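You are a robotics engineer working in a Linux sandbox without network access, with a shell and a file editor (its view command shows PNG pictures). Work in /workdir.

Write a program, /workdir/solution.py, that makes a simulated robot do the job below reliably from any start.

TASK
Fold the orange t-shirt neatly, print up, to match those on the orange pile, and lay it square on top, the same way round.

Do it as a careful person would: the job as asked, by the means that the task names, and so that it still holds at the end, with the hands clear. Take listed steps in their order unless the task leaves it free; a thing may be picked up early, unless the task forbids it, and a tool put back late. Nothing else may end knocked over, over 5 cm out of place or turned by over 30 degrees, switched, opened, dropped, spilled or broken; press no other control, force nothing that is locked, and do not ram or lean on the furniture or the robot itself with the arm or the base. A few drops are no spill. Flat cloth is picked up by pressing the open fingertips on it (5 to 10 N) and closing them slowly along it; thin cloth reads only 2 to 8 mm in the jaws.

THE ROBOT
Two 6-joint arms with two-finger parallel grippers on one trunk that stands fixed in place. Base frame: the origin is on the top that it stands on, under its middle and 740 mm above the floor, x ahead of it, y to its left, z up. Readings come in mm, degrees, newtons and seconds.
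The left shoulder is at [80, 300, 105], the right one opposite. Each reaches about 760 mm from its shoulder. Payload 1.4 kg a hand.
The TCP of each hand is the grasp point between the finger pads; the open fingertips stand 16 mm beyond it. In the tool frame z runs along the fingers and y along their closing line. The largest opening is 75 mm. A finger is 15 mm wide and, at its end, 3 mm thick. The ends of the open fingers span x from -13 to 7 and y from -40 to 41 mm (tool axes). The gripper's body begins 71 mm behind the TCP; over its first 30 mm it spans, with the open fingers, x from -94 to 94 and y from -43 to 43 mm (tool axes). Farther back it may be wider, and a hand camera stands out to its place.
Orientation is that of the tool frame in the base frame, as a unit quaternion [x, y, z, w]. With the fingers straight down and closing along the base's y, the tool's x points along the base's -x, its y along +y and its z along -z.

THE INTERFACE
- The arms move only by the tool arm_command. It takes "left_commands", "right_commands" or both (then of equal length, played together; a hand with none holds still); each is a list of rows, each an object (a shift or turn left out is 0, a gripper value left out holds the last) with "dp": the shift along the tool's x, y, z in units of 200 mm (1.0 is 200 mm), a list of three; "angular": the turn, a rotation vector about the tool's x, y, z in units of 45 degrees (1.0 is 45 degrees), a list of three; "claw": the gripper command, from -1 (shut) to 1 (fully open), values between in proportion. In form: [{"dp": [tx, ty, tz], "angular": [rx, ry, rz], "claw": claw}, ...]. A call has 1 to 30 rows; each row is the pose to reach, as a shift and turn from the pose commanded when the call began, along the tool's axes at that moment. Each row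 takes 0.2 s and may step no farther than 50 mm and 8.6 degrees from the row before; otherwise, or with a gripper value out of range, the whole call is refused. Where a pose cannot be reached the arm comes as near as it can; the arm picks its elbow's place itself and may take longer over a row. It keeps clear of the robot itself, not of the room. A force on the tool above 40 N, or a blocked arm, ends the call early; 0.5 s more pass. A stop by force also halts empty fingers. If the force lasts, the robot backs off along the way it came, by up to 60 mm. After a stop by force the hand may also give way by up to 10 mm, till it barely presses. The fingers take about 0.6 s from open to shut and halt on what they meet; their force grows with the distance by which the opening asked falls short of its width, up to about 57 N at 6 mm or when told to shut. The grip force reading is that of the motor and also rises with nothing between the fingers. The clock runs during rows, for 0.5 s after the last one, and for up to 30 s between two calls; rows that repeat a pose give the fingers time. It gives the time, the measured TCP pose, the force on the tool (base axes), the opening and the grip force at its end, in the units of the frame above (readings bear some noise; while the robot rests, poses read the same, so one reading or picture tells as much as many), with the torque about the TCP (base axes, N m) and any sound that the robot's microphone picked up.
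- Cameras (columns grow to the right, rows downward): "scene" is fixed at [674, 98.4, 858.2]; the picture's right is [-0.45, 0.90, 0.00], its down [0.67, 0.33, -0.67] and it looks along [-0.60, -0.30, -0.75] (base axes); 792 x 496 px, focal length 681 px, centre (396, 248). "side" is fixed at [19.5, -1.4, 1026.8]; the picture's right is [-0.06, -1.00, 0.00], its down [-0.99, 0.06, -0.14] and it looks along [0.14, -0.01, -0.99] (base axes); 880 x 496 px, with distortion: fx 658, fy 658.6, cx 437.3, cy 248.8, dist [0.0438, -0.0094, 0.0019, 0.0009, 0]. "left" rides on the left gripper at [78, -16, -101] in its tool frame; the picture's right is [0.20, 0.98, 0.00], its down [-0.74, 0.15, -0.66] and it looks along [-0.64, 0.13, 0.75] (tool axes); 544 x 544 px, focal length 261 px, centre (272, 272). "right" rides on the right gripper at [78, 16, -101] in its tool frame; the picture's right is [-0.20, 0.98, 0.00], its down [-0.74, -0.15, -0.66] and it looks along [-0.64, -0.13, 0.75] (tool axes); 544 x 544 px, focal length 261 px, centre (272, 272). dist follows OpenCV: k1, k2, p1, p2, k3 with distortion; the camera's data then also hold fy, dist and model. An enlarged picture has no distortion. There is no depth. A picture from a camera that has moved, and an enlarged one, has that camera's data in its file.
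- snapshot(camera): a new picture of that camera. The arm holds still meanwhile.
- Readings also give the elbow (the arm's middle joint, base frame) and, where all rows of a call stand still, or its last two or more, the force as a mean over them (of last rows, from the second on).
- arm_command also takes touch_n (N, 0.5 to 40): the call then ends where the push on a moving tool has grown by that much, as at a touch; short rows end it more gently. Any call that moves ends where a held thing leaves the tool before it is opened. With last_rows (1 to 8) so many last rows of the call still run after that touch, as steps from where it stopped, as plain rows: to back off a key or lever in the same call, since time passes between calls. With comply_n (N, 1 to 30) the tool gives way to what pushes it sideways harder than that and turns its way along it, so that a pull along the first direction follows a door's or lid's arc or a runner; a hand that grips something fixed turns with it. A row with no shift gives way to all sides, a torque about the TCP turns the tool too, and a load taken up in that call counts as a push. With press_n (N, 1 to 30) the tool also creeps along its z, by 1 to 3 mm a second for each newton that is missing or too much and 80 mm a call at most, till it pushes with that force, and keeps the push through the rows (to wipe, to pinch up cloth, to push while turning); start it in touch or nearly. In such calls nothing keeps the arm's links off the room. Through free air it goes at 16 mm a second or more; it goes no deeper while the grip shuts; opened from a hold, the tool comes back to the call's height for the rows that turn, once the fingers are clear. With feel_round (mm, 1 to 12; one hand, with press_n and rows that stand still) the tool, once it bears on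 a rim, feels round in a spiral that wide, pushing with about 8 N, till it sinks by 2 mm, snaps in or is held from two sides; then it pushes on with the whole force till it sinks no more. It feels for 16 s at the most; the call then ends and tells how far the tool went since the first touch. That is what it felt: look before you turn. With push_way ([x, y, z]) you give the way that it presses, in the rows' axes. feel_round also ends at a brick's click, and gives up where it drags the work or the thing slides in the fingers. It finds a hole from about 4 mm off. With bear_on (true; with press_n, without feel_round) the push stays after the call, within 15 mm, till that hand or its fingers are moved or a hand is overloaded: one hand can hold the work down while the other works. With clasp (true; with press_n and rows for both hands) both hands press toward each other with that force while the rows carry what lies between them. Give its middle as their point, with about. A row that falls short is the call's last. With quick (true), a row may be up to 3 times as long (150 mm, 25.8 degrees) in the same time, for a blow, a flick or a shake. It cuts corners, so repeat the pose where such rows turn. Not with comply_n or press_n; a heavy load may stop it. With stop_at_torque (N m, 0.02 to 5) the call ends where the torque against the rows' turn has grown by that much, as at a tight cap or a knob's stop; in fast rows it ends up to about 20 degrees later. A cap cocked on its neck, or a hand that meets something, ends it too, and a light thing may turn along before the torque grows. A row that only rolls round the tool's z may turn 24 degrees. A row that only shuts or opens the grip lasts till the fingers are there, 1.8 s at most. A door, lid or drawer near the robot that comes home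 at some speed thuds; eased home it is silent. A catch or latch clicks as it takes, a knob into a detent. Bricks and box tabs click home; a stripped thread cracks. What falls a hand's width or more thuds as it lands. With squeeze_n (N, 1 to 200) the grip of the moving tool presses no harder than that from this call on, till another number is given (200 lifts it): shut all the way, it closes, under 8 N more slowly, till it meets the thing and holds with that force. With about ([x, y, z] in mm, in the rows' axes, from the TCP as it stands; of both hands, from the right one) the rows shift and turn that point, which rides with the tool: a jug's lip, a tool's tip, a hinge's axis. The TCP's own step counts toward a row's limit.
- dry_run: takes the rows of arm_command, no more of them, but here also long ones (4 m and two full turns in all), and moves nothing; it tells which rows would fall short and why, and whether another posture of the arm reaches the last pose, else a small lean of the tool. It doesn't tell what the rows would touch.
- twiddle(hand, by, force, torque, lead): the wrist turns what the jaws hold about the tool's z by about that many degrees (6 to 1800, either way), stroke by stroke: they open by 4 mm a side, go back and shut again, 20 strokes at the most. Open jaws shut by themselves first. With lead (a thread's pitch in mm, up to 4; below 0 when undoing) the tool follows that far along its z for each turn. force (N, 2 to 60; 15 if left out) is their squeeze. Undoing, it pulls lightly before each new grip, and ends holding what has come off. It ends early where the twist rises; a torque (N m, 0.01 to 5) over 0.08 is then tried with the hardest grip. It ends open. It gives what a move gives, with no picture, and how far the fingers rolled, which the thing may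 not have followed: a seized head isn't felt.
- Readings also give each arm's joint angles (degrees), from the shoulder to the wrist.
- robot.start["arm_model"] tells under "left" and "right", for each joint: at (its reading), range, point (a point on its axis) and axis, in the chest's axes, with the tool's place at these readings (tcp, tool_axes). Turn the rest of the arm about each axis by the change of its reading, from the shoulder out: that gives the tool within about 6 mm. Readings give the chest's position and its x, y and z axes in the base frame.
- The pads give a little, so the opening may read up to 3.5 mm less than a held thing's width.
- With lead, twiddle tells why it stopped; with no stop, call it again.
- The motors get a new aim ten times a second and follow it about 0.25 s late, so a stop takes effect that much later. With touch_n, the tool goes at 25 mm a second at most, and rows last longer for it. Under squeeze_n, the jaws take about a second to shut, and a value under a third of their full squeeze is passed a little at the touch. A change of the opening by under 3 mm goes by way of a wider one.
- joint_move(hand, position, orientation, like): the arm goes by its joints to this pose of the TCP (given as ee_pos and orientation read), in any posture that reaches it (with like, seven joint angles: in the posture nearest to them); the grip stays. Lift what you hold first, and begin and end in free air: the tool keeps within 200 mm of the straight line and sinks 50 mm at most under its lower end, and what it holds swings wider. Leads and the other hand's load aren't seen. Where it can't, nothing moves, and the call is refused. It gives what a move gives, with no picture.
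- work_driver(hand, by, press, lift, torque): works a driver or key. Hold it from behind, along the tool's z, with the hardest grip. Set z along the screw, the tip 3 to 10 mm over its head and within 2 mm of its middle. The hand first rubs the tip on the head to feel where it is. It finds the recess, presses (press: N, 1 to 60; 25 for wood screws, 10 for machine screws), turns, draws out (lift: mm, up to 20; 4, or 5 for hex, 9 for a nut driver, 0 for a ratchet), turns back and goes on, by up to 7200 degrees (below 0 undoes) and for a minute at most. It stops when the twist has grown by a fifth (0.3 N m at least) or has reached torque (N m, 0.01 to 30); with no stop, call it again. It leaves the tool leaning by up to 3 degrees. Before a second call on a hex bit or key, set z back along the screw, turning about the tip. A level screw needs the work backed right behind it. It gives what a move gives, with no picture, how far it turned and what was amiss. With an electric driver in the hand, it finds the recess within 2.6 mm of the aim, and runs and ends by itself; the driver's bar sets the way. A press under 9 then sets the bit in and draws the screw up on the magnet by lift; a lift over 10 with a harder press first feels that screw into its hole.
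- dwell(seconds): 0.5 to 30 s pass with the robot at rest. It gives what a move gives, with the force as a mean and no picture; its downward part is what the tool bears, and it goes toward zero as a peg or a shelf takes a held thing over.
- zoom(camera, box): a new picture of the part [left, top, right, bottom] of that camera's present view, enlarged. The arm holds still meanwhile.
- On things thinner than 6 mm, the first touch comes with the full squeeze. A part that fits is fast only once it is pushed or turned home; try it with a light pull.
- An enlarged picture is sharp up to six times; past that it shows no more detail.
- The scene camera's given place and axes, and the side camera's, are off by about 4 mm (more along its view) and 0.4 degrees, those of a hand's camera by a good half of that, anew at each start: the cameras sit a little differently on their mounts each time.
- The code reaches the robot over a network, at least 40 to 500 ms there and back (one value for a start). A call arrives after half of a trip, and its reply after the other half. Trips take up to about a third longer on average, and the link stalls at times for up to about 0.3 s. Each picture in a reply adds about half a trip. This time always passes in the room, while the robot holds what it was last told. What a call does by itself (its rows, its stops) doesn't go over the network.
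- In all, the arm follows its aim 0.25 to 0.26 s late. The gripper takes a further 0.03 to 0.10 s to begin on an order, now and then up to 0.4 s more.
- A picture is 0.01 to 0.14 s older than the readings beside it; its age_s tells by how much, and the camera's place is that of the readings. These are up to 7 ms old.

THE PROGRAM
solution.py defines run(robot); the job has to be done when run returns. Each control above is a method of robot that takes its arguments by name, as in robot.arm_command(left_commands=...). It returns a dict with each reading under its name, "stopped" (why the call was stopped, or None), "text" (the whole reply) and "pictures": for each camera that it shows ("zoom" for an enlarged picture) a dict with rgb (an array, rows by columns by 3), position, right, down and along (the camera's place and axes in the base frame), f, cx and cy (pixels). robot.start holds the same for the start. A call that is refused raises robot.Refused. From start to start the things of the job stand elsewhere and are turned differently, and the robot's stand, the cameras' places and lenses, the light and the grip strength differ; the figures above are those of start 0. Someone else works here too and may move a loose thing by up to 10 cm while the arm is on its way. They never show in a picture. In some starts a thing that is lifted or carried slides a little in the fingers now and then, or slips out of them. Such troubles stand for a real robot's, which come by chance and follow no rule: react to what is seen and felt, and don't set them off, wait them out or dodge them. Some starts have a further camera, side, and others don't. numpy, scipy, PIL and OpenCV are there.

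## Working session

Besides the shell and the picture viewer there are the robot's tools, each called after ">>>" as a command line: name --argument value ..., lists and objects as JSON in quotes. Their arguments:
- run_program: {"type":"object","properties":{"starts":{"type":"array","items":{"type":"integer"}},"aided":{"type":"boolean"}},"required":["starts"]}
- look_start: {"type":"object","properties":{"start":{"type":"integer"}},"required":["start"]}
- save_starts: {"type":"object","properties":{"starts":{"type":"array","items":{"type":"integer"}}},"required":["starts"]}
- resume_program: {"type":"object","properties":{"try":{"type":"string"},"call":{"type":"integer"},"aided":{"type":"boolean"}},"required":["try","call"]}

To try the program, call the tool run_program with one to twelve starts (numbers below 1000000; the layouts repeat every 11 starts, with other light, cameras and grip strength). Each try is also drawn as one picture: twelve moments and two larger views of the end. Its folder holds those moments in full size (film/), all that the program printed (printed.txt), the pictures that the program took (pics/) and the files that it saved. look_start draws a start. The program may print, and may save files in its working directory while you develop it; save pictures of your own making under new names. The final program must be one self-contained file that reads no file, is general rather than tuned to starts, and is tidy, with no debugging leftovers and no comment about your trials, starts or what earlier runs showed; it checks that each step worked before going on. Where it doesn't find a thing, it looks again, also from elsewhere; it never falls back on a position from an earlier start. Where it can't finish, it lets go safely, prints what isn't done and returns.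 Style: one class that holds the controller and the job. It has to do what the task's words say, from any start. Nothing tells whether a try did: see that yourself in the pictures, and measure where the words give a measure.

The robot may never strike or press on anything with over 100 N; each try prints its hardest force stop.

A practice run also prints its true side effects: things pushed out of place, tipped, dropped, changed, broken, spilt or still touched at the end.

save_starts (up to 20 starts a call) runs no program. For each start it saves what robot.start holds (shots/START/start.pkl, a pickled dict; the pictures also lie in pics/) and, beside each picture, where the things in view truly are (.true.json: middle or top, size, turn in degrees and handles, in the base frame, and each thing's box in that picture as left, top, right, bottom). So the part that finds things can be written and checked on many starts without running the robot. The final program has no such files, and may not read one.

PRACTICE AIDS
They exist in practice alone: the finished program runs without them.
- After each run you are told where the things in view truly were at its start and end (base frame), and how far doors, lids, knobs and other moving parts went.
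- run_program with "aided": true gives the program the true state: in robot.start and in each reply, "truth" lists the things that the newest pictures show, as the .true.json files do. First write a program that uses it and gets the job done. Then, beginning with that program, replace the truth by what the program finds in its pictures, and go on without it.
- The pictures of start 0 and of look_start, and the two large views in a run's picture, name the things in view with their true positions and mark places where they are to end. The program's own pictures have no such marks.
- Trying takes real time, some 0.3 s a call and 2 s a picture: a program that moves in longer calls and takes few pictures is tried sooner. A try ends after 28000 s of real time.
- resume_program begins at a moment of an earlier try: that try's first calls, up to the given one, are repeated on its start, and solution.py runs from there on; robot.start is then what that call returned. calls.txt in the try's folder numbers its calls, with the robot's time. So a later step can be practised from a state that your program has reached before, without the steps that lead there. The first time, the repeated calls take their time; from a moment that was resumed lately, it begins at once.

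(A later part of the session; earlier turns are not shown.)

```bash
cd /workdir; wc src/*.py; cat src/a_head.py src/b_motion.py
```

```text
  141   970  6756 src/a_head.py
  318  2183 18552 src/b_motion.py
  302  2069 17056 src/c_vision.py
  569  3913 31969 src/d_job.py
  114   461  7985 src/z_dev.py
   97   273  5846 src/z_exp.py
   15    51   977 src/z_push.py
 1556  9920 89141 total
"""Fold the orange t-shirt like those on its pile and lay it square on top.

Lengths are in mm and angles in degrees, in the robot's base frame.
"""
from contextlib import suppress
from itertools import product

import cv2
import numpy as np
from scipy import ndimage, optimize
from scipy.spatial.distance import cdist
from scipy.spatial.transform import Rotation, Slerp

HANDS = ('left', 'right')
SIDE = {'left': 1, 'right': -1}
OTHER = {'left': 'right', 'right': 'left'}
BASE = {hand: np.array([60., 300 * SIDE[hand], 105]) for hand in HANDS}
UP = np.array([0., 0, 1])
UPPER_ARM, FOREARM, WRIST, ELBOW_BEND = 264.1, 252.2, 74.2, 13.75
JOINT_LOW = np.array([-145, -84, 44, -85, -85, -115])
JOINT_HIGH = np.array([145, 114, 171, 85, 85, 115])
JAW = 45
NEIGHBOUR = 368, 275  # Away from the pile, the next work place begins so far aside and has things so high.

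# The top view: a map of the table with x upward and y to the left.
CELL = 2.
MAP_X, MAP_Y = np.meshgrid(np.arange(680, -200, -CELL), np.arange(860, -860, -CELL), indexing='ij')

# Half the shirt's pattern, as (across from its middle, down from the top of the collar).
COLLAR, SHOULDER, SLEEVE_TIP, CUFF, ARMPIT, HEM = map(np.array, (
    (52., 0), (148., 45), (260., 135), (199., 218), (166., 196), (166., 474)))
PATTERN = np.array([(0, 13), (30, 10), COLLAR, (60, 12), SHOULDER, (206, 85),
                    SLEEVE_TIP, CUFF, ARMPIT, HEM, (0, HEM[1])])
FOLDED_WIDTH, FOLDED_LENGTH = 215., 244.
MIDDLE, SIDE_FOLD = 227., 100.  # Where it is folded: down from the collar, and across from its middle.
GATHERED = 14.  # The cloth that a pinch takes up from each side.
TWO_LAYERS, FOUR_LAYERS = 2.65, 3.9  # The least that the jaws read on them.

# The fingertips' ways in laying the shirt down, as (distance from where they end, height).
HEM_UP = [(385, 130), (305, 205), (210, 247), (160, 215), (103, 158), (47, 92), (0, 36)]
HALVING = [(240, 300), (240, 238), (175, 210), (110, 160), (50, 92), (0, 34)]
ASIDE = [(150, 385), (165, 350), (205, 305), (215, 262), (150, 200), (85, 135), (30, 72), (0, 24)]
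STACKING = [(10, 385), (12, 345), (80, 300), (134, 252), (164, 200), (115, 152), (55, 108), (12, 52), (0, 24)]
LETTING_GO = [(-20, 24), (-45, 42)]  # The inner finger tips the pinched ridge over outwards.

FLASK_DOWN, TEXT_DOWN = 163., 201.  # The print on the pattern: the blue in its flask, and its line of text.
FLASK = np.array([-73., 5])  # The blue of the print on a shirt of the pile, as (towards the collar, left).
PILE_TOP, EDGE_HEIGHT, PACKET_TOP = 41., 52., 68.  # Heights of the pile, and of the rim and top of a shirt on it.


def wrap(angle, period=360):
    return (angle + period / 2) % period - period / 2


def unit(vector):
    return vector / max(np.linalg.norm(vector), 1e-9)


def heading(vector):
    return np.degrees(np.arctan2(vector[..., 1], vector[..., 0]))


def towards(angle):
    return np.stack([np.cos(np.radians(angle)), np.sin(np.radians(angle))], -1)


def resample(line, step):
    """Points at even steps along a polyline."""
    along = np.r_[0, np.cumsum(np.linalg.norm(np.diff(line, axis=0), axis=1))]
    at = np.arange(0, along[-1], step)
    return np.stack([np.interp(at, along, line[:, k]) for k in range(line.shape[1])], 1)


def tool_axes(yaw, lean):
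    """Tool frames: fingers down, back of the hand to `yaw`, then tipped towards the vector `lean`."""
    yaw, lean = np.radians(yaw), np.radians(lean)
    tip = Rotation.from_rotvec(np.c_[lean[:, 1], -lean[:, 0], 0 * yaw])
    return (tip * Rotation.from_rotvec(yaw[:, None] * UP)).as_matrix() @ np.diag([-1., 1, -1])


def solve_arm(hand, at, axes):
    """For tool poses: whether the joints allow each, and balls (x, y, z, radius) that cover the arm."""
    def dot(a, b):
        return (a * b).sum(-1)

    def on_tool(*point):
        return at + axes @ np.array(point, float)

    wrist = on_tool(-44, 0, -166)
    swing = heading(wrist - BASE[hand])
    out = np.c_[towards(swing), 0 * swing]
    across = np.cross(UP, out)
    fingers = axes[:, :, 2]
    pitch = np.arctan2(dot(fingers, out), -fingers[:, 2])
    front = out * np.cos(pitch)[:, None] + UP * np.sin(pitch)[:, None]
    knuckle = wrist + WRIST * np.cross(front, across)
    shoulder = BASE[hand] + 20 * out
    far, high = dot(knuckle - shoulder, out), (knuckle - shoulder)[:, 2]
    cosine = (far ** 2 + high ** 2 - UPPER_ARM ** 2 - FOREARM ** 2) / (2 * UPPER_ARM * FOREARM)
    bend = np.arccos(np.clip(cosine, -1, 1))
    lift = np.arctan2(far, high) - np.arctan2(FOREARM * np.sin(bend), UPPER_ARM + FOREARM * np.cos(bend))
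    roll = np.arctan2(dot(np.cross(-front, axes[:, :, 0]), fingers), dot(-front, axes[:, :, 0]))
    joints = np.c_[swing, np.degrees(lift), np.degrees(bend) + ELBOW_BEND,
                   wrap(180 - np.degrees(pitch + lift + bend) - ELBOW_BEND),
                   np.degrees(np.arcsin(np.clip(dot(fingers, across), -1, 1))), np.degrees(roll)]
    allowed = ((joints > JOINT_LOW) & (joints < JOINT_HIGH)).all(1)
    elbow = shoulder + UPPER_ARM * (out * np.sin(lift)[:, None] + UP * np.cos(lift)[:, None])
    parts = [(shoulder, elbow, 5, 42), (elbow, knuckle, 6, 42), (wrist, wrist + 75 * front, 2, 35),
             (wrist, on_tool(-44, 0, -105), 2, 36),
             (on_tool(-75, -28, -80), on_tool(-75, 28, -80), 2, 22),
             (on_tool(-10, -28, -65), on_tool(-10, 28, -65), 2, 22),
             (on_tool(25, 0, -110), on_tool(80, -16 * SIDE[hand], -101), 2, 20),
             (on_tool(-12, 0, -25), on_tool(-3, 0, 5), 2, 18)]
    balls = [np.c_[a + (b - a) * k, np.full(len(at), radius)]
             for a, b, count, radius in parts for k in np.linspace(0, 1, count)]
    return allowed, np.stack(balls, 1)


def arm_gaps(left, right):
    """The gap between the arms for each pairing of their postures, given as balls."""
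    gaps = cdist(left[..., :3].reshape(-1, 3), right[..., :3].reshape(-1, 3))
    gaps -= left[..., 3].reshape(-1, 1)
    gaps -= right[..., 3].ravel()
    return gaps.reshape(left.shape[:2] + right.shape[:2]).min((1, 3))


class ShirtFolder:
    """The arms' controller, the cameras' reading and the job."""

    def __init__(self, robot):
        self.robot = robot
        self.state = robot.start
        self.cameras = [name for name in ('side', 'scene') if name in robot.start['pictures']]
        self.sent, self.aim = {}, {hand: np.full(7, 75.) for hand in HANDS}
        self.adopt_readings()
        self.wall = self.edge = self.limit = np.inf
        self.hem_side = self.pile_side = -1
        self.rest_joints = {hand: robot.start[hand + '_joint angles'] for hand in HANDS}
        self.home = self.pile = None
        self.top, self.offset, self.unsure = PILE_TOP, np.zeros(3), False  # The pile's height; its top print's pose on it.

    # ------------------------------------------------------------------ moving

    def pose(self, hand):
        return (np.array(self.state[hand + '_ee_pos'], float),
                Rotation.from_quat(self.state[hand + '_orientation']).as_matrix())

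    def free(self, hand, at, axes):
        """Which tool poses are in reach and clear of the wall, the table, the next work place, the pole and the arm."""
        allowed, balls = solve_arm(hand, at, axes)
        x, y, z, radius = np.moveaxis(balls, -1, 0)
        foot = np.sqrt((x - BASE[hand][0]) ** 2 + (y - BASE[hand][1]) ** 2 + np.maximum(z - 150, 0) ** 2) - radius
        camera = np.linalg.norm(balls[:, :5, :3] - balls[:, -3:-2, :3], axis=2) - radius[:, :5] - radius[:, -3:-2]
        astray = (radius - self.pile_side * y > NEIGHBOUR[0]) & (z - radius < NEIGHBOUR[1]) & (np.abs(x - 150) + radius > 110)
        return (allowed & ~astray[:, 5:].any(1) & ((x + radius).max(1) < self.wall - 14) & ((np.hypot(x, y) - radius).min(1) > 32)
                & (foot[:, -8:].min(1) > 64) & (camera.min(1) > 20)
                & ((z - radius)[:, :-2].min(1) > np.minimum(at[:, 2] - 10, 12)))

    def postures(self, hand, aims):
        """Tool frames for aims (x, y, z, yaw, lean x, lean y), each tipped no more than it must be."""
        tips = np.r_[np.arange(0, 130, 1.5), np.arange(-1.5, -40, -1.5)]
        every = np.repeat(aims, len(tips), 0)
        lean = every[:, 4:6] + np.tile(tips, len(aims))[:, None] * towards(heading(every[:, :3] - BASE[hand]))
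        axes = tool_axes(every[:, 3], lean)
        good = self.free(hand, every[:, :3], axes).reshape(len(aims), -1)
        if not good.any(1).all():
            raise RuntimeError(f'the {hand} hand cannot reach {np.round(aims[np.argmin(good.any(1))])}')
        least = np.argmin(np.where(good, np.abs(tips), np.inf), 1)
        return axes.reshape(len(aims), -1, 3, 3)[np.arange(len(aims)), least]

    def plan(self, legs, step=48, turn=8.3, floor=-np.inf):
        """Poses, row by row, for straight legs. A leg gives each hand its new at, yaw, lean or jaw.

        Under `floor` a hand only presses, and keeps the posture that it has there.
        """
        hands = [hand for hand in HANDS if any(hand in leg for leg in legs)]
        aim = {hand: self.aim[hand] for hand in hands}
        path = {hand: [(*self.sent[hand], 0)] for hand in hands}
        knots = np.linspace(0, 1, 13)
        for leg in legs:
            lines, cost = {}, np.zeros(len(knots) - 1)
            for hand in hands:
                goal, end = leg.get(hand, {}), aim[hand].copy()
                end[:3] = goal.get('at', end[:3] + goal.get('by', 0))
                end[3] = goal.get('yaw', end[3])
                end[4:6] = goal.get('lean', end[4:6])
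                end[6] = goal.get('jaw', end[6])
                aims = aim[hand] + knots[:, None] * (end - aim[hand])
                cost = np.maximum(cost, np.linalg.norm(aims[1, :3] - aims[0, :3]) / leg.get('step', step))
                aims[:, 2] = np.maximum(aims[:, 2], floor)
                frames = Rotation.from_matrix([path[hand][-1][1], *self.postures(hand, aims[1:])])
                cost = np.maximum(cost, np.degrees((frames[:-1].inv() * frames[1:]).magnitude()) / turn)
                lines[hand] = aim[hand], end, Slerp(knots, frames)
                aim[hand] = end
            spent = np.r_[0, np.cumsum(cost + 1e-6)]
            count = max(int(np.ceil(spent[-1] - 1e-3)), leg.get('rows', 1))
            for share in np.interp(np.arange(1, count + 1) / count * spent[-1], spent, knots):
                for hand, (begin, end, frames) in lines.items():
                    now = begin + share * (end - begin)
                    path[hand].append((now[:3], frames(share).as_matrix(), now[6] if leg.get('slowly') else end[6]))
        return {hand: rows[1:] for hand, rows in path.items()}, aim

    def commands(self, path):
        """Poses as rows relative to the poses last commanded."""
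        rows = {}
        for hand, poses in path.items():
            at, axes = self.sent[hand]
            rows[hand + '_commands'] = [
                {'dp': (axes.T @ (to - at) / 200).tolist(),
                 'angular': (np.degrees(Rotation.from_matrix(axes.T @ frame).as_rotvec()) / 45).tolist(),
                 'claw': float(jaw / 37.5 - 1)} for to, frame, jaw in poses]
        return rows

    def move(self, *legs, quick=False, floor=-np.inf):
        """Play the legs; raises RuntimeError where the arms did not get to the end."""
        path, aim = self.plan(legs, 140, 25) if quick else self.plan(legs, floor=floor)
        for first in range(0, len(next(iter(path.values()))), 30):
            part = {hand: poses[first:first + 30] for hand, poses in path.items()}
            self.state = self.robot.arm_command(**self.commands(part), **({'quick': True} if quick else {}))
            self.sent.update({hand: poses[-1][:2] for hand, poses in part.items()})
            lag = max(np.linalg.norm(self.lag(hand)) for hand in part)
            if self.state['stopped'] or 'out of reach' in self.state['text'] or lag > 60:
                self.adopt_readings(part)
                raise RuntimeError(f"a move ended early ({self.state['stopped'] or 'it fell short'})")
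        self.aim.update(aim)

    def lag(self, hand):
        """How far the soft arm has stayed behind its command."""
        return self.sent[hand][0] - self.pose(hand)[0]

    def adopt_readings(self, hands=HANDS):
        """Take the measured poses for the commanded ones, as after a stop."""
        for hand in hands:
            at, axes = self.sent[hand] = self.pose(hand)
            lean = np.degrees(np.arccos(np.clip(-axes[2, 2], -1, 1))) * unit(axes[:2, 2])
            back = tool_axes(np.zeros(1), lean[None])[0].T @ axes[:, 0]
            outward = self.outward(hand, at)
            yaw = outward + wrap(-heading(back) - outward)
            self.aim[hand] = np.r_[at, yaw, lean, self.aim[hand][6]]

    def passable(self, *legs):
        """Whether the arms could play these legs without meeting each other."""
        try:
            path, _ = self.plan(legs)
        except RuntimeError:
            return False
        rows = len(next(iter(path.values())))
        some = np.unique(np.linspace(0, rows - 1, 30).round().astype(int))
        path = {hand: [poses[k] for k in some] for hand, poses in path.items()}
        poses = ([self.sent[hand]] + path.get(hand, [self.sent[hand]] * len(some)) for hand in HANDS)
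        gaps = np.diag(arm_gaps(*(solve_arm(hand, *(np.array([pose[k] for pose in rows]) for k in (0, 1)))[1]
                                  for hand, rows in zip(HANDS, poses))))
        return (gaps.min() > min(gaps[0], gaps[-1], 45) - 12
                and 'short' not in self.robot.dry_run(**self.commands(path))['text'])

    @staticmethod
    def outward(hand, at):
        return heading(np.asarray(at[:2]) - BASE[hand][:2])

    @staticmethod
    def ahead(at):
        """The place, or one before it from where a hand gets round its own foot."""
        return np.maximum(at, [240, -np.inf, 0])

    def resting(self, hand):
        """A place from where the arm hides little of the table."""
        at = [320, 345 * SIDE[hand], 360]
        return {'at': at, 'yaw': self.outward(hand, at), 'lean': 0, 'jaw': JAW}

    def swing(self, hand, goal):
        """Take one hand round its own foot to a goal, at the greater of the two heights."""
        here, there = self.aim[hand], np.r_[goal['at'], goal['yaw'], np.zeros(2) + goal['lean']]
        half = (here[:6] + there) / 2
        out = half[:2] - BASE[hand][:2]
        via = np.r_[BASE[hand][:2] + max(np.linalg.norm(out), 270) * unit(out), max(here[2], there[2])]
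        self.move({hand: {'at': via, 'yaw': self.rolled(hand, via, half[3]), 'lean': half[4:]}}, {hand: goal})

    def travel(self, *legs):
        """Play the legs with the hands together or in turn, whichever keeps them apart; false where neither does."""
        in_turn = [[{hand: leg[hand]} for leg in legs] for hand in legs[0]]
        orders = (in_turn, in_turn[::-1])
        for way in (legs, *(sum(order, []) for order in orders), *(sum(zip(*order), ()) for order in orders)):
            if self.passable(*way):
                self.move(*way)
                return True
        return False

    def release(self, hands=HANDS, rest=True):
        """Open the fingers, draw them up out of the cloth and go to rest."""
        self.move({**{hand: {'by': UP, 'jaw': JAW} for hand in hands}, 'rows': 3}, {hand: {'by': 55 * UP} for hand in hands})
        legs = [{hand: {'at': self.ahead(self.aim[hand][:3] + 50 * UP)} for hand in hands}]
        if rest:
            ways = {hand: [max(self.aim[hand][0], 270), max(SIDE[hand] * self.aim[hand][1], 130) * SIDE[hand], 280]
                    for hand in hands}
            legs += [{hand: {'at': at, 'yaw': self.rolled(hand, at, self.aim[hand][3], 90), 'lean': 0} for hand, at in ways.items()},
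                     {hand: self.resting(hand) for hand in hands}]
        if not self.travel(*legs) or rest and max(np.linalg.norm(self.lag(hand)) for hand in hands) > 15:
            self.recover()

    def recover(self):
        """Set down what is held, open both hands and bring them to rest by their joints."""
        def attempt(*legs):
            with suppress(RuntimeError, self.robot.Refused):
                self.move(*legs)

        holding = [hand for hand in HANDS if self.holds(hand) and self.aim[hand][2] > 150]
        if holding:
            attempt(*({hand: {'at': [320, 120 * SIDE[hand], z], 'yaw': -35 * SIDE[hand], 'lean': 0} for hand in holding}
                      for z in (max(self.aim[hand][2] for hand in holding), 130)))
        waiting = sorted(HANDS, key=lambda hand: -SIDE[hand] * self.aim[hand][1])
        for back in (0, 50, 100):
            for hand in waiting:
                self.aim[hand][6] = JAW
                self.state = self.robot.arm_command(**self.commands({hand: [(*self.sent[hand], JAW)] * 3}))
                aside = back * np.r_[unit(np.array(self.resting(hand)['at'][:2]) - self.aim[hand][:2]), 0]
                attempt({hand: {'by': aside + max(200 - self.aim[hand][2], 0) * UP}})
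            waiting = [hand for hand in waiting if not self.swing_home(hand)]
        if waiting:
            raise RuntimeError('an arm is stuck')

    def swing_home(self, hand):
        """Bring a hand to rest by its joints; false where it did not get there."""
        rest = self.resting(hand)
        aim = np.r_[rest['at'], rest['yaw'], 0, 0, JAW]
        axes = self.postures(hand, aim[None])[0]
        try:
            self.state = self.robot.joint_move(hand=hand, position=rest['at'], like=self.rest_joints[hand],
                                               orientation=Rotation.from_matrix(axes).as_quat().tolist())
        except self.robot.Refused:
            return False
        self.aim[hand], self.sent[hand] = aim, (aim[:3], axes)
        if np.linalg.norm(self.lag(hand)) > 30:
            self.adopt_readings([hand])
            return False
        return True

    # ---------------------------------------------------------------- pinching

    def pinch_poses(self, hand, spot, inward, height=0, play=25, jaw=JAW, backs=(180, 0)):
        """Ways to set both fingertips at `spot`, closing across the direction `inward`, as (cost, goal)."""
        back, skew, tip = (grid.ravel() for grid in np.meshgrid(
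            backs, play * np.arange(-2.4, 2.5, .4), np.arange(-25, 41, 5.), indexing='ij'))
        outward = self.outward(hand, spot)
        yaw = outward + wrap(inward + back + skew - outward)
        lean = tip[:, None] * towards(yaw)
        axes = tool_axes(yaw, lean)
        at = np.r_[spot, height] - 16 * axes[:, :, 2] * [1, 1, 0]
        good = self.free(hand, at + 5 * UP, axes) & self.free(hand, at + 85 * UP, axes) & (np.abs(yaw - outward) < 110)
        cost = (skew / play) ** 2 + (tip / 25) ** 2 + ((yaw - outward) / 110) ** 2
        return [(cost[k], {'at': at[k] + 70 * UP, 'yaw': yaw[k], 'lean': lean[k], 'jaw': jaw}) for k in np.flatnonzero(good)]

    def best_pair(self, ways, drops=(0,)):
        """From the hands' (cost, goal) lists, the cheapest goals that keep the arms apart: (cost, goals)."""
        ways = {hand: sorted(options, key=lambda way: way[0])[:150] for hand, options in ways.items()}
        if not all(ways.values()):
            return np.inf, None

        def balls(hand, drop):
            if hand not in ways:
                return solve_arm(hand, *(part[None] for part in self.sent[hand]))[1]
            at, yaw, lean = (np.array([goal[key] for _, goal in ways[hand]]) for key in ('at', 'yaw', 'lean'))
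            return solve_arm(hand, at - drop * UP, tool_axes(yaw, lean))[1]

        gaps = np.min([arm_gaps(balls('left', drop), balls('right', drop)) for drop in drops], 0)
        costs = np.add.outer(*([cost for cost, _ in ways.get(hand, [(0, None)])] for hand in HANDS))
        costs = costs + np.exp((48 - gaps) / 12)
        best = np.unravel_index(np.argmin(costs), costs.shape)
        return costs[best], {hand: ways[hand][k][1] for hand, k in zip(HANDS, best) if hand in ways}

    def keep_apart(self, stops):
        """Legs through stops of {hand: (place of the pinch, yaw)}, with the hands turned and tipped to stay apart."""
        change = np.array(list(product((-10, 0, 10), *[(-21, -12, -5, 0, 5, 12, 21)] * 2)))
        last, legs = {hand: np.r_[0, self.aim[hand][4:6]] for hand in HANDS}, []
        for stop in stops:
            ways = {}
            for hand, (tip, yaw) in stop.items():
                new = last[hand] + change
                axes = tool_axes(yaw + new[:, 0], new[:, 1:])
                at = tip - 12 * axes[:, :, 2]
                cost = (change ** 2).sum(1) / 900 + (new ** 2) @ [1 / 400, 1 / 3600, 1 / 3600]
                ways[hand] = [(cost[k], {'at': at[k], 'yaw': yaw + new[k, 0], 'lean': new[k, 1:]})
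                              for k in np.flatnonzero(self.free(hand, at, axes))]
            goals = self.best_pair(ways)[1]
            if not goals:
                raise RuntimeError('the arms cannot pass each other')
            last = {hand: np.r_[goal['yaw'] - stop[hand][1], goal['lean']] for hand, goal in goals.items()}
            legs.append(goals)
        return legs

    def hover(self, goals):
        """Bring open hands to their goals from above, or from farther apart; false where there is no way."""
        middle = np.mean([goal['at'] for goal in goals.values()], 0)
        ways = [{hand: self.ahead(goal['at'] + 40 * UP) for hand, goal in goals.items()}]
        ways += [{hand: goal['at'] + up * UP + apart * unit(goal['at'] - middle) for hand, goal in goals.items()}
                 for up, apart in ((40, 0), (30, 25), (80, 25), (80, 60))]
        return any(self.travel({hand: {**goal, 'at': way[hand]} for hand, goal in goals.items()}, goals) for way in ways)

    def pinch(self, goals, height=0, lift=45):
        """From their goals, press the open fingertips on the cloth, close them slowly along it and lift a little."""
        depths = {hand: min((np.sum((goal['at'] - BASE[hand])[:2] ** 2) + 230 ** 2) / 1e4, 38) for hand, goal in goals.items()}

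        def above(rise, pressing, **more):
            return {hand: {'at': np.r_[goal['at'][:2], height + 20 + rise - pressing * depths[hand]], **more}
                    for hand, goal in goals.items()}

        closing = above(1.6, 1), {**above(.6, 1, jaw=0), 'rows': 5, 'slowly': True}
        lifting = {**above(0, 1, jaw=0), 'rows': 3}, above(5, 0), {**above(lift, 0), 'step': 30}
        legs = above(22, 0), {**above(2, 1), 'step': 12}, *closing, *lifting
        for tries_left in (2, 1, 0):
            try:
                return self.move(*legs, floor=height + 16)
            except RuntimeError:
                if not tries_left or not self.state['stopped']:
                    raise
                legs = lifting if 'held thing' in self.state['stopped'] else ({**above(2, 1), 'step': 4}, *closing, *lifting)

    def holds(self, hand):
        return self.aim[hand][6] < 10 and self.state[hand + '_grip_width'] > .8

    def pinch_any(self, *choices, height=0, lift=45, least=None, view=None, **options):
        """Pinch by the best of some choices of {hand: (spot, inward)}; gives {hand: (its error of aim, jaw)}, or None.

        With a view of the shirt, each hand corrects its aim by its own camera.
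        A hand whose jaws read under its `least` has missed the lower layers and pinches again, wider.
        """
        def best_goals(grips):
            return self.best_pair({hand: self.pinch_poses(hand, *grip, height, **options) for hand, grip in grips.items()},
                                  (-15, 65))

        found = [(*best_goals(grips), grips) for grips in choices]
        found.sort(key=lambda way: way[0] - sum(SIDE[hand] * spot[1] for hand, (spot, _) in way[2].items()) / 100)
        for cost, goals, grips in found:
            if cost < 30 and self.hover(goals):
                errors = dict.fromkeys(goals, np.zeros(2))
                if view:
                    seen = {hand: self.aim_error(hand, view, spot) for hand, (spot, _) in grips.items()}
                    cost, better = best_goals({hand: (spot - seen[hand], inward) for hand, (spot, inward) in grips.items()})
                    if cost < 30 and self.travel(better):
                        goals, errors = better, seen
                self.pinch(goals, height, lift)
                for _ in range(3 if least else 0):
                    thin = {hand: goal for hand, goal in goals.items() if self.state[hand + '_grip_width'] < least[hand]}
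                    for goal in thin.values():
                        goal['jaw'] += 8
                    if thin:
                        self.move({hand: {'by': (10 - lift) * UP} for hand in thin},
                                  {**{hand: {'jaw': goal['jaw']} for hand, goal in thin.items()}, 'rows': 3}, thin)
                        self.pinch(thin, height, lift)
                if all(map(self.holds, goals)):
                    return {hand: (errors[hand], goal['jaw']) for hand, goal in goals.items()}
                self.release(list(goals))
                break
        return None

    def rolled(self, hand, at, yaw, most=103):
        """The yaw nearest to the one asked that the wrist allows here."""
        outward = self.outward(hand, at)
        return np.clip(yaw, outward - most, outward + most)
```

```bash
cd /workdir; cat src/c_vision.py
```

```text
    # ----------------------------------------------------------------- looking

    @staticmethod
    def project(picture, points):
        """Column, row and depth of base-frame points in a picture."""
        ray = points - np.asarray(picture['position'])
        depth = ray @ np.asarray(picture['along'])
        x, y = (ray @ np.asarray(picture[axis]) / np.maximum(depth, 1) for axis in ('right', 'down'))
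        if picture.get('dist') is not None:
            k1, k2, p1, p2, k3 = picture['dist']
            r = np.minimum(x * x + y * y, 3)
            gain = 1 + k1 * r + k2 * r ** 2 + k3 * r ** 3
            x, y = (x * gain + 2 * p1 * x * y + p2 * (r + 2 * x * x),
                    y * gain + p1 * (r + 2 * y * y) + 2 * p2 * x * y)
        return picture['cx'] + picture['f'] * x, picture['cy'] + picture.get('fy', picture['f']) * y, depth

    @staticmethod
    def orange(rgb):
        shade = np.log(cv2.GaussianBlur(rgb.astype('f4'), (0, 0), .7) + 4)
        return (shade[..., 0] - shade[..., 1] > .33) & (shade[..., 1] - shade[..., 2] > .3)

    def top_view(self, picture, height):
        """A picture laid on the map at a height: what is orange, what is in sight, and its colours."""
        rgb = np.ascontiguousarray(picture['rgb'])
        arms = [solve_arm(hand, *(part[None] for part in self.pose(hand)))[1][0] for hand in HANDS]
        posts = [np.c_[np.linspace([x, y, 0], [x, y, top], 40), np.full(40, radius)]
                 for x, y, top, radius in ((0, 0, 950, 18), (60, 300, 105, 36), (60, -300, 105, 36))]
        balls = np.vstack(arms + posts)
        hidden = np.zeros(rgb.shape[:2], 'u1')
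        for column, row, depth, radius in zip(*self.project(picture, balls[:, :3]), balls[:, 3]):
            if depth > 60 and max(abs(column), abs(row)) < 5000:
                cv2.circle(hidden, (int(column), int(row)), int((radius + 14) * picture['f'] / depth), 1, -1)
        cloth = self.orange(rgb)
        column, row, depth = self.project(picture, np.dstack([MAP_X, MAP_Y, np.full_like(MAP_X, height)]))

        def onto_map(image):
            return cv2.remap(image, column.astype('f4') - .5, row.astype('f4') - .5, cv2.INTER_LINEAR)

        seen = (onto_map(((hidden == 0) | ndimage.binary_fill_holes(cloth)).astype('f4')) > .9) & (depth > 0)
        return (onto_map(cloth.astype('f4')) > .5) & seen, seen, onto_map(rgb)

    def snapshot(self, camera):
        return self.robot.snapshot(camera=camera)['pictures'][camera]

    def look(self, height=5):
        """The shirt as the fixed cameras see it: its mask, outline, print, and where the table is in sight."""
        cloth, seen = np.zeros((2,) + MAP_X.shape, bool)
        rgb = np.zeros(MAP_X.shape + (3,), 'u1')
        for camera in self.cameras:
            orange, visible, colours = self.top_view(self.snapshot(camera), height)
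            new = visible & ~seen
            cloth[new], rgb[new] = orange[new], colours[new]
            seen |= visible
        cloth &= (np.abs(MAP_Y) < 380) & (self.beyond(self.pile, np.dstack([MAP_X, MAP_Y])) > 22)
        labels, count = ndimage.label(ndimage.binary_fill_holes(ndimage.binary_closing(cloth, iterations=2)))
        if not count:
            raise RuntimeError('the shirt is not in sight')
        mask = labels == 1 + np.argmax(np.bincount(labels.ravel())[1:])
        border = max(cv2.findContours(mask.astype('u1'), cv2.RETR_EXTERNAL, cv2.CHAIN_APPROX_NONE)[0], key=len)[:, 0]
        border = np.c_[MAP_X[border[:, 1], 0], MAP_Y[0, border[:, 0]]]
        outline = resample(ndimage.gaussian_filter1d(border, 1.2, axis=0, mode='wrap'), 4)
        printed = ndimage.binary_erosion(mask, iterations=4) & ~cloth & seen & (rgb[..., 2] > 1.8 * np.median(rgb[cloth][:, 2]))
        return {'mask': mask, 'seen': seen, 'rgb': rgb, 'outline': outline, 'print': printed,
                'points': np.c_[MAP_X[mask], MAP_Y[mask]], 'height': height,
                'outside': CELL * (ndimage.distance_transform_edt(~mask) - ndimage.distance_transform_edt(mask))}

    def rim(self, picture, height, spot, radius):
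        """Points near a spot where a picture shows the cloth's edge against the table."""
        cloth, _, rgb = self.top_view(picture, height)
        near = cloth & (np.hypot(MAP_X - spot[0], MAP_Y - spot[1]) < radius)
        if near.any():
            table = ndimage.binary_opening(~cloth & (rgb.min(2) > .45 * np.median(rgb[near][:, 0])), iterations=3)
            table = ndimage.binary_dilation(table, iterations=8, mask=~cloth)  # Across the edge's shadow.
            near &= ndimage.binary_dilation(table, iterations=2)
        return np.c_[MAP_X[near], MAP_Y[near]]

    def register(self, rim, view, bulge=0):
        """The small shift that lays points of the cloth's edge on its outline in a view."""
        rim = rim[np.abs(self.sample(view['outside'], rim)) < 32]
        if len(rim) < 25:
            return np.zeros(2)
        return optimize.least_squares(
            lambda shift: np.r_[self.sample(view['outside'], rim + shift) - bulge + CELL, shift, shift],
            [1., 1], loss='soft_l1', f_scale=4, diff_step=.05).x

    def aim_error(self, hand, view, spot):
        """How far a hand lies from where it reads, by where its camera sees the shirt's outline near a spot."""
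        picture = self.snapshot(hand)
        ray = picture['position'] - np.r_[spot, view['height']]
        bulge = view['height'] * (np.linalg.norm(ray) / ray[2] - 1)  # A round edge seen aslant seems wider.
        shift = self.register(self.rim(picture, view['height'], spot, 90), view, bulge)
        return .8 * shift  # The fingertips lie nearer to the wrist than the table does.

    def survey_table(self):
        """Find how far the table goes, and whether a wall or a drop ends it."""
        found = []
        for camera in self.cameras:
            orange, seen, rgb = self.top_view(self.snapshot(camera), 0)
            shade = np.ma.array(np.log(rgb.mean(2) + 4), mask=orange | ~seen | (np.abs(MAP_Y) > 300))
            change = np.abs(shade[:-4] - shade[2:-2]) + np.abs(shade[4:] - shade[2:-2])
            strength = np.ma.median(change, 1).filled(0) * (change.count(1) > 40) * (MAP_X[2:-2, 0] > 380)
            row = np.argmax(strength) + 2
            if strength.max() > .09 and row > 6:
                beyond, before = np.ma.median(shade[max(row - 20, 0):row - 3]), np.ma.median(shade[row + 30:row + 50])
                found.append((MAP_X[row, 0], bool(beyond - before < -.5)))
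        self.edge, drop = found[0] if found else (540., False)
        self.wall = np.inf if drop else self.edge
        self.limit = self.edge - (12 if drop else 56)

    @staticmethod
    def sample(image, points, order=1):
        """Values of a map at table points."""
        cells = [(MAP_X[0, 0] - points[..., 0]) / CELL, (MAP_Y[0, 0] - points[..., 1]) / CELL]
        return ndimage.map_coordinates(image.astype('f4'), cells, order=order, mode='nearest')

    @staticmethod
    def match(outline, shape, usable):
        """Where a piece of the pattern fits the outline best: the error, and a function that places its points."""
        chain = resample(shape, 4)
        centre = chain.mean(0)
        best = (np.inf,)
        for direction in (1, -1):
            index = (np.arange(len(outline))[:, None] + direction * np.arange(len(chain))) % len(outline)
            pieces = outline[index] @ [1, 1j]
            middle = pieces.mean(1, keepdims=True)
            flip = np.array([1, 1j * direction])
            model = (chain - centre) @ flip
            turn = np.exp(1j * np.angle((pieces - middle) @ model.conj()))[:, None]
            error = np.sqrt(np.mean(np.abs(pieces - middle - turn * model) ** 2, 1))
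            error += 1e3 * (1 - usable[index].mean(1))
            k = np.argmin(error)
            if error[k] < best[0]:
                best = error[k], middle[k, 0], turn[k, 0], flip
        error, middle, turn, flip = best

        def place(point):
            z = middle + turn * ((point - centre) @ flip)
            return np.array([z.real, z.imag])

        return error, place

    @staticmethod
    def bends(outline, span=6):
        """How sharply the outline turns at each point; corners are positive, notches negative."""
        ahead, behind = np.roll(outline, -span, 0) - outline, outline - np.roll(outline, span, 0)
        return wrap(heading(ahead) - heading(behind))

    def corner_near(self, view, spot, within=30):
        """The sharpest corner of the outline near a spot, or the spot itself."""
        outline = view['outline']
        distance = np.linalg.norm(outline - spot, axis=1)
        score = np.where(distance < within, self.bends(outline) - distance / 2, -np.inf)
        return outline[np.argmax(score)] if score.max() > 25 else spot

    def grip_at(self, view, tip, depth=18):
        """A grip on a tip of the cloth: (spot, direction into the cloth), kept on the table and off the wall."""
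        points = view['points']
        distance = np.linalg.norm(points - tip, axis=1)
        inward = unit(points[distance < distance.min() + 45].mean(0) - tip)
        spot = tip + depth * inward
        spot[0] = min(spot[0], self.limit)
        return spot, heading(inward)

    def find_sleeve(self, view):
        """A sleeve that lies free on the far side: its tip and where that puts the other shoulder, or None."""
        outline, best = view['outline'], (7.5, None)
        for opening, underarm, splay in product((1, .8, .62), (1, .4), (60, 90, 120)):
            cuff = SLEEVE_TIP + opening * (CUFF - SLEEVE_TIP)
            armpit = cuff + underarm * (ARMPIT - CUFF)
            shape = np.array([(SHOULDER + PATTERN[5]) / 2, PATTERN[5], SLEEVE_TIP, cuff, armpit,
                              armpit + 55 * towards(splay)])
            error, place = self.match(outline, shape, outline[:, 0] > 190)
            error += (1 - opening) * 2 + (1 - underarm) * 2 + abs(splay - 90) / 50
            if error < best[0]:
                best = error, (self.corner_near(view, place(SLEEVE_TIP)), place(SHOULDER * [-1, 1]))
        return best[1]

    def find_corner(self, view, ends):
        """A free corner from which a straight edge, as long as a hem, runs to one of the held ends: (corner, hand)."""
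        outline, found = view['outline'], []
        bends = self.bends(outline, 8)
        peaks = (bends > 55) & (bends == ndimage.maximum_filter1d(bends, 15, mode='wrap'))
        for k, (hand, end), way in product(np.flatnonzero(peaks), ends.items(), (1, -1)):
            corner = self.corner_near(view, outline[k], 15)
            edge = outline[(k + way * np.arange(4, 42)) % len(outline)] - corner
            along = unit(end - corner)
            stray = np.abs(edge @ [-along[1], along[0]]).mean()
            length = np.linalg.norm(end - corner)
            if corner[0] > end[0] + 90 and 170 < length < 350 and edge[-1] @ along > 130 and stray < 22:
                found.append((stray - length / 10, corner, hand))
        return min(found, key=lambda one: one[0])[1:] if found else None

    def find_hem(self, view):
        """Both hem corners, where the hem lies free at its full length."""
        best = (np.inf,)
        for half in (HEM[0], HEM[0] - 12):
            shape = np.array([[half, 360], [half, HEM[1]], [-half, HEM[1]], [-half, 360]])
            error, place = self.match(view['outline'], shape, view['outline'][:, 0] > 190)
            if error < best[0]:
                best = error, place(shape[1]), place(shape[2])
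        return [self.corner_near(view, corner) for corner in best[1:]] if best[0] < 13 else None

    @staticmethod
    def blue(rgb):
        red, green, blue = np.moveaxis(rgb.astype(float), -1, 0)
        return (blue > 1.15 * red) & (blue > 1.08 * green)

    def find_flask(self, view):
        """The middle of the blue in the print, or None where the print does not show."""
        found = view['print'] & self.blue(view['rgb'])
        return np.array([MAP_X[found].mean(), MAP_Y[found].mean()]) if found.sum() > 100 else None

    def read_lie(self, view, down):
        """The lie of a shirt with its hem roughly towards `down`, by its flask and the line of text under that."""
        flask = self.find_flask(view)
        if flask is None:
            raise RuntimeError('the print does not show')
        turns = down + np.arange(-25, 25, .25)
        below = (np.c_[MAP_X[view['print']], MAP_Y[view['print']]] - flask) @ towards(turns).T
        down = turns[np.argmax(np.exp(-((FLASK_DOWN + below - TEXT_DOWN) / 7) ** 2).sum(0))]
        return np.r_[flask - FLASK_DOWN * towards(down), down]

    def read_print(self, picture, near, top):
        """The printed flask nearest to a place: the middle of its blue, the heading of its neck, and the cloth around.

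        The heading is None where the neck is hidden, and all is None where no print shows.
        """
        cloth, _, rgb = self.top_view(picture, top)
        labels, _ = ndimage.label(self.blue(rgb))
        found = []
        for label in 1 + np.flatnonzero(np.bincount(labels.ravel())[1:] > 300 / CELL ** 2):
            flask = np.array([MAP_X[labels == label].mean(), MAP_Y[labels == label].mean()])
            distance = np.hypot(MAP_X - flask[0], MAP_Y - flask[1])
            if cloth[distance < 65].mean() > .3 and np.linalg.norm(flask - near) < 260:
                found.append((flask, distance))
        if not found:
            return None, None, None
        flask, distance = min(found, key=lambda one: np.linalg.norm(one[0] - near))
        around = cloth & (distance < 80)

        def part_at(mask, where):
            labels, _ = ndimage.label(mask)
            return labels == 1 + np.argmax(np.bincount(labels[where], minlength=2)[1:])

        ink = part_at(~cloth & (distance < 75) & (rgb[..., 2] > 1.8 * np.median(rgb[around][:, 2])), distance < 12)
        neck = ink & (distance > 50)
        neck = np.c_[MAP_X[neck], MAP_Y[neck]] - flask
        collar = None
        if len(neck) > 40:
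            alike = np.abs(wrap(heading(neck)[:, None] - heading(neck))) < 20
            collar = heading(neck[alike[np.argmax(alike.sum(1))]].mean(0))
        redness = np.log(rgb[..., 0] + 4.) - np.log(rgb[..., 1] + 4.)
        cloth &= redness > .68 * np.median(redness[around])
        cloth = part_at(ndimage.binary_opening(ndimage.binary_fill_holes(
            ndimage.binary_closing(cloth, iterations=3)), iterations=2), around)
        return flask, collar, np.c_[MAP_X[cloth], MAP_Y[cloth]]

    def on_table(self, lie, points):
        """Pattern points on the table, for a shirt with its collar at lie[:2] and its hem towards lie[2]."""
        points = np.asarray(points, float)
        return lie[:2] + points[..., :1] * towards(lie[2] - 90) + points[..., 1:] * towards(lie[2])

    def in_pattern(self, lie, points):
        """Table points as (across, down) of a shirt that lies so."""
        return (points - lie[:2]) @ (self.on_table(lie, np.eye(2)) - lie[:2]).T

    def find_fold(self, view, lie):
        """The fold of a halved shirt, in the pattern: its slope, how far down it lies, and how wavy it is."""
        across, along = self.in_pattern(lie, view['points']).T
        sides = np.percentile(across[along > np.percentile(along, 99) - 50], [1, 99])
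        slices = np.linspace(*np.clip(sides + [35, -35], -120, 120), 18)
        ends = np.array([along[np.abs(across - middle) < 3].max(initial=0) for middle in slices])
        slope, bottom = np.polyfit(slices, ends, 1)
        return slope, bottom, np.std(ends - slope * slices)

    def fit_pattern(self, view, down):
        """Fit the pattern to a shirt with its hem roughly towards `down`.

        Gives the lie, how much the shirt is shorter than the pattern, and the misfit of the body and of the sleeves.
        """
        rim = resample(np.vstack([PATTERN[::-1] * [-1, 1], PATTERN[1:]]), 6)
        distance = view['outside']
        clear = ndimage.binary_erosion(view['seen'], iterations=4) & (MAP_X < self.edge - 8)
        sleeve = (np.abs(rim[:, 0]) > 150) & (rim[:, 1] < 235)
        lie = np.array([0., 0, down])
        across, along = self.in_pattern(lie, view['points']).T
        side = np.percentile(across[along > along.max() - 180], 98)
        fit = np.r_[self.on_table(lie, [side - HEM[0], along.max() - HEM[1] + 10]), down, 10]

        def laid(fit):
            return self.on_table(fit, rim - np.outer(rim[:, 1] > 260, [0, fit[3]]))

        for scale in (30, 12, 5):
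            used = self.sample(clear, laid(fit), 0) > 0
            if used.sum() < 60:
                return fit[:3], 0, np.inf, np.inf
            fit = optimize.least_squares(
                lambda fit: np.r_[self.sample(distance, laid(fit)[used]) * np.where(sleeve[used], .4, 1), fit[3] / 8],
                fit, loss='cauchy', f_scale=scale, x_scale=[1, 1, .2, 1]).x
        error = np.abs(self.sample(distance, laid(fit)))
        return fit[:3], fit[3], np.percentile(error[used & ~sleeve], 95), np.percentile(np.r_[0, error[used & sleeve]], 90)
```

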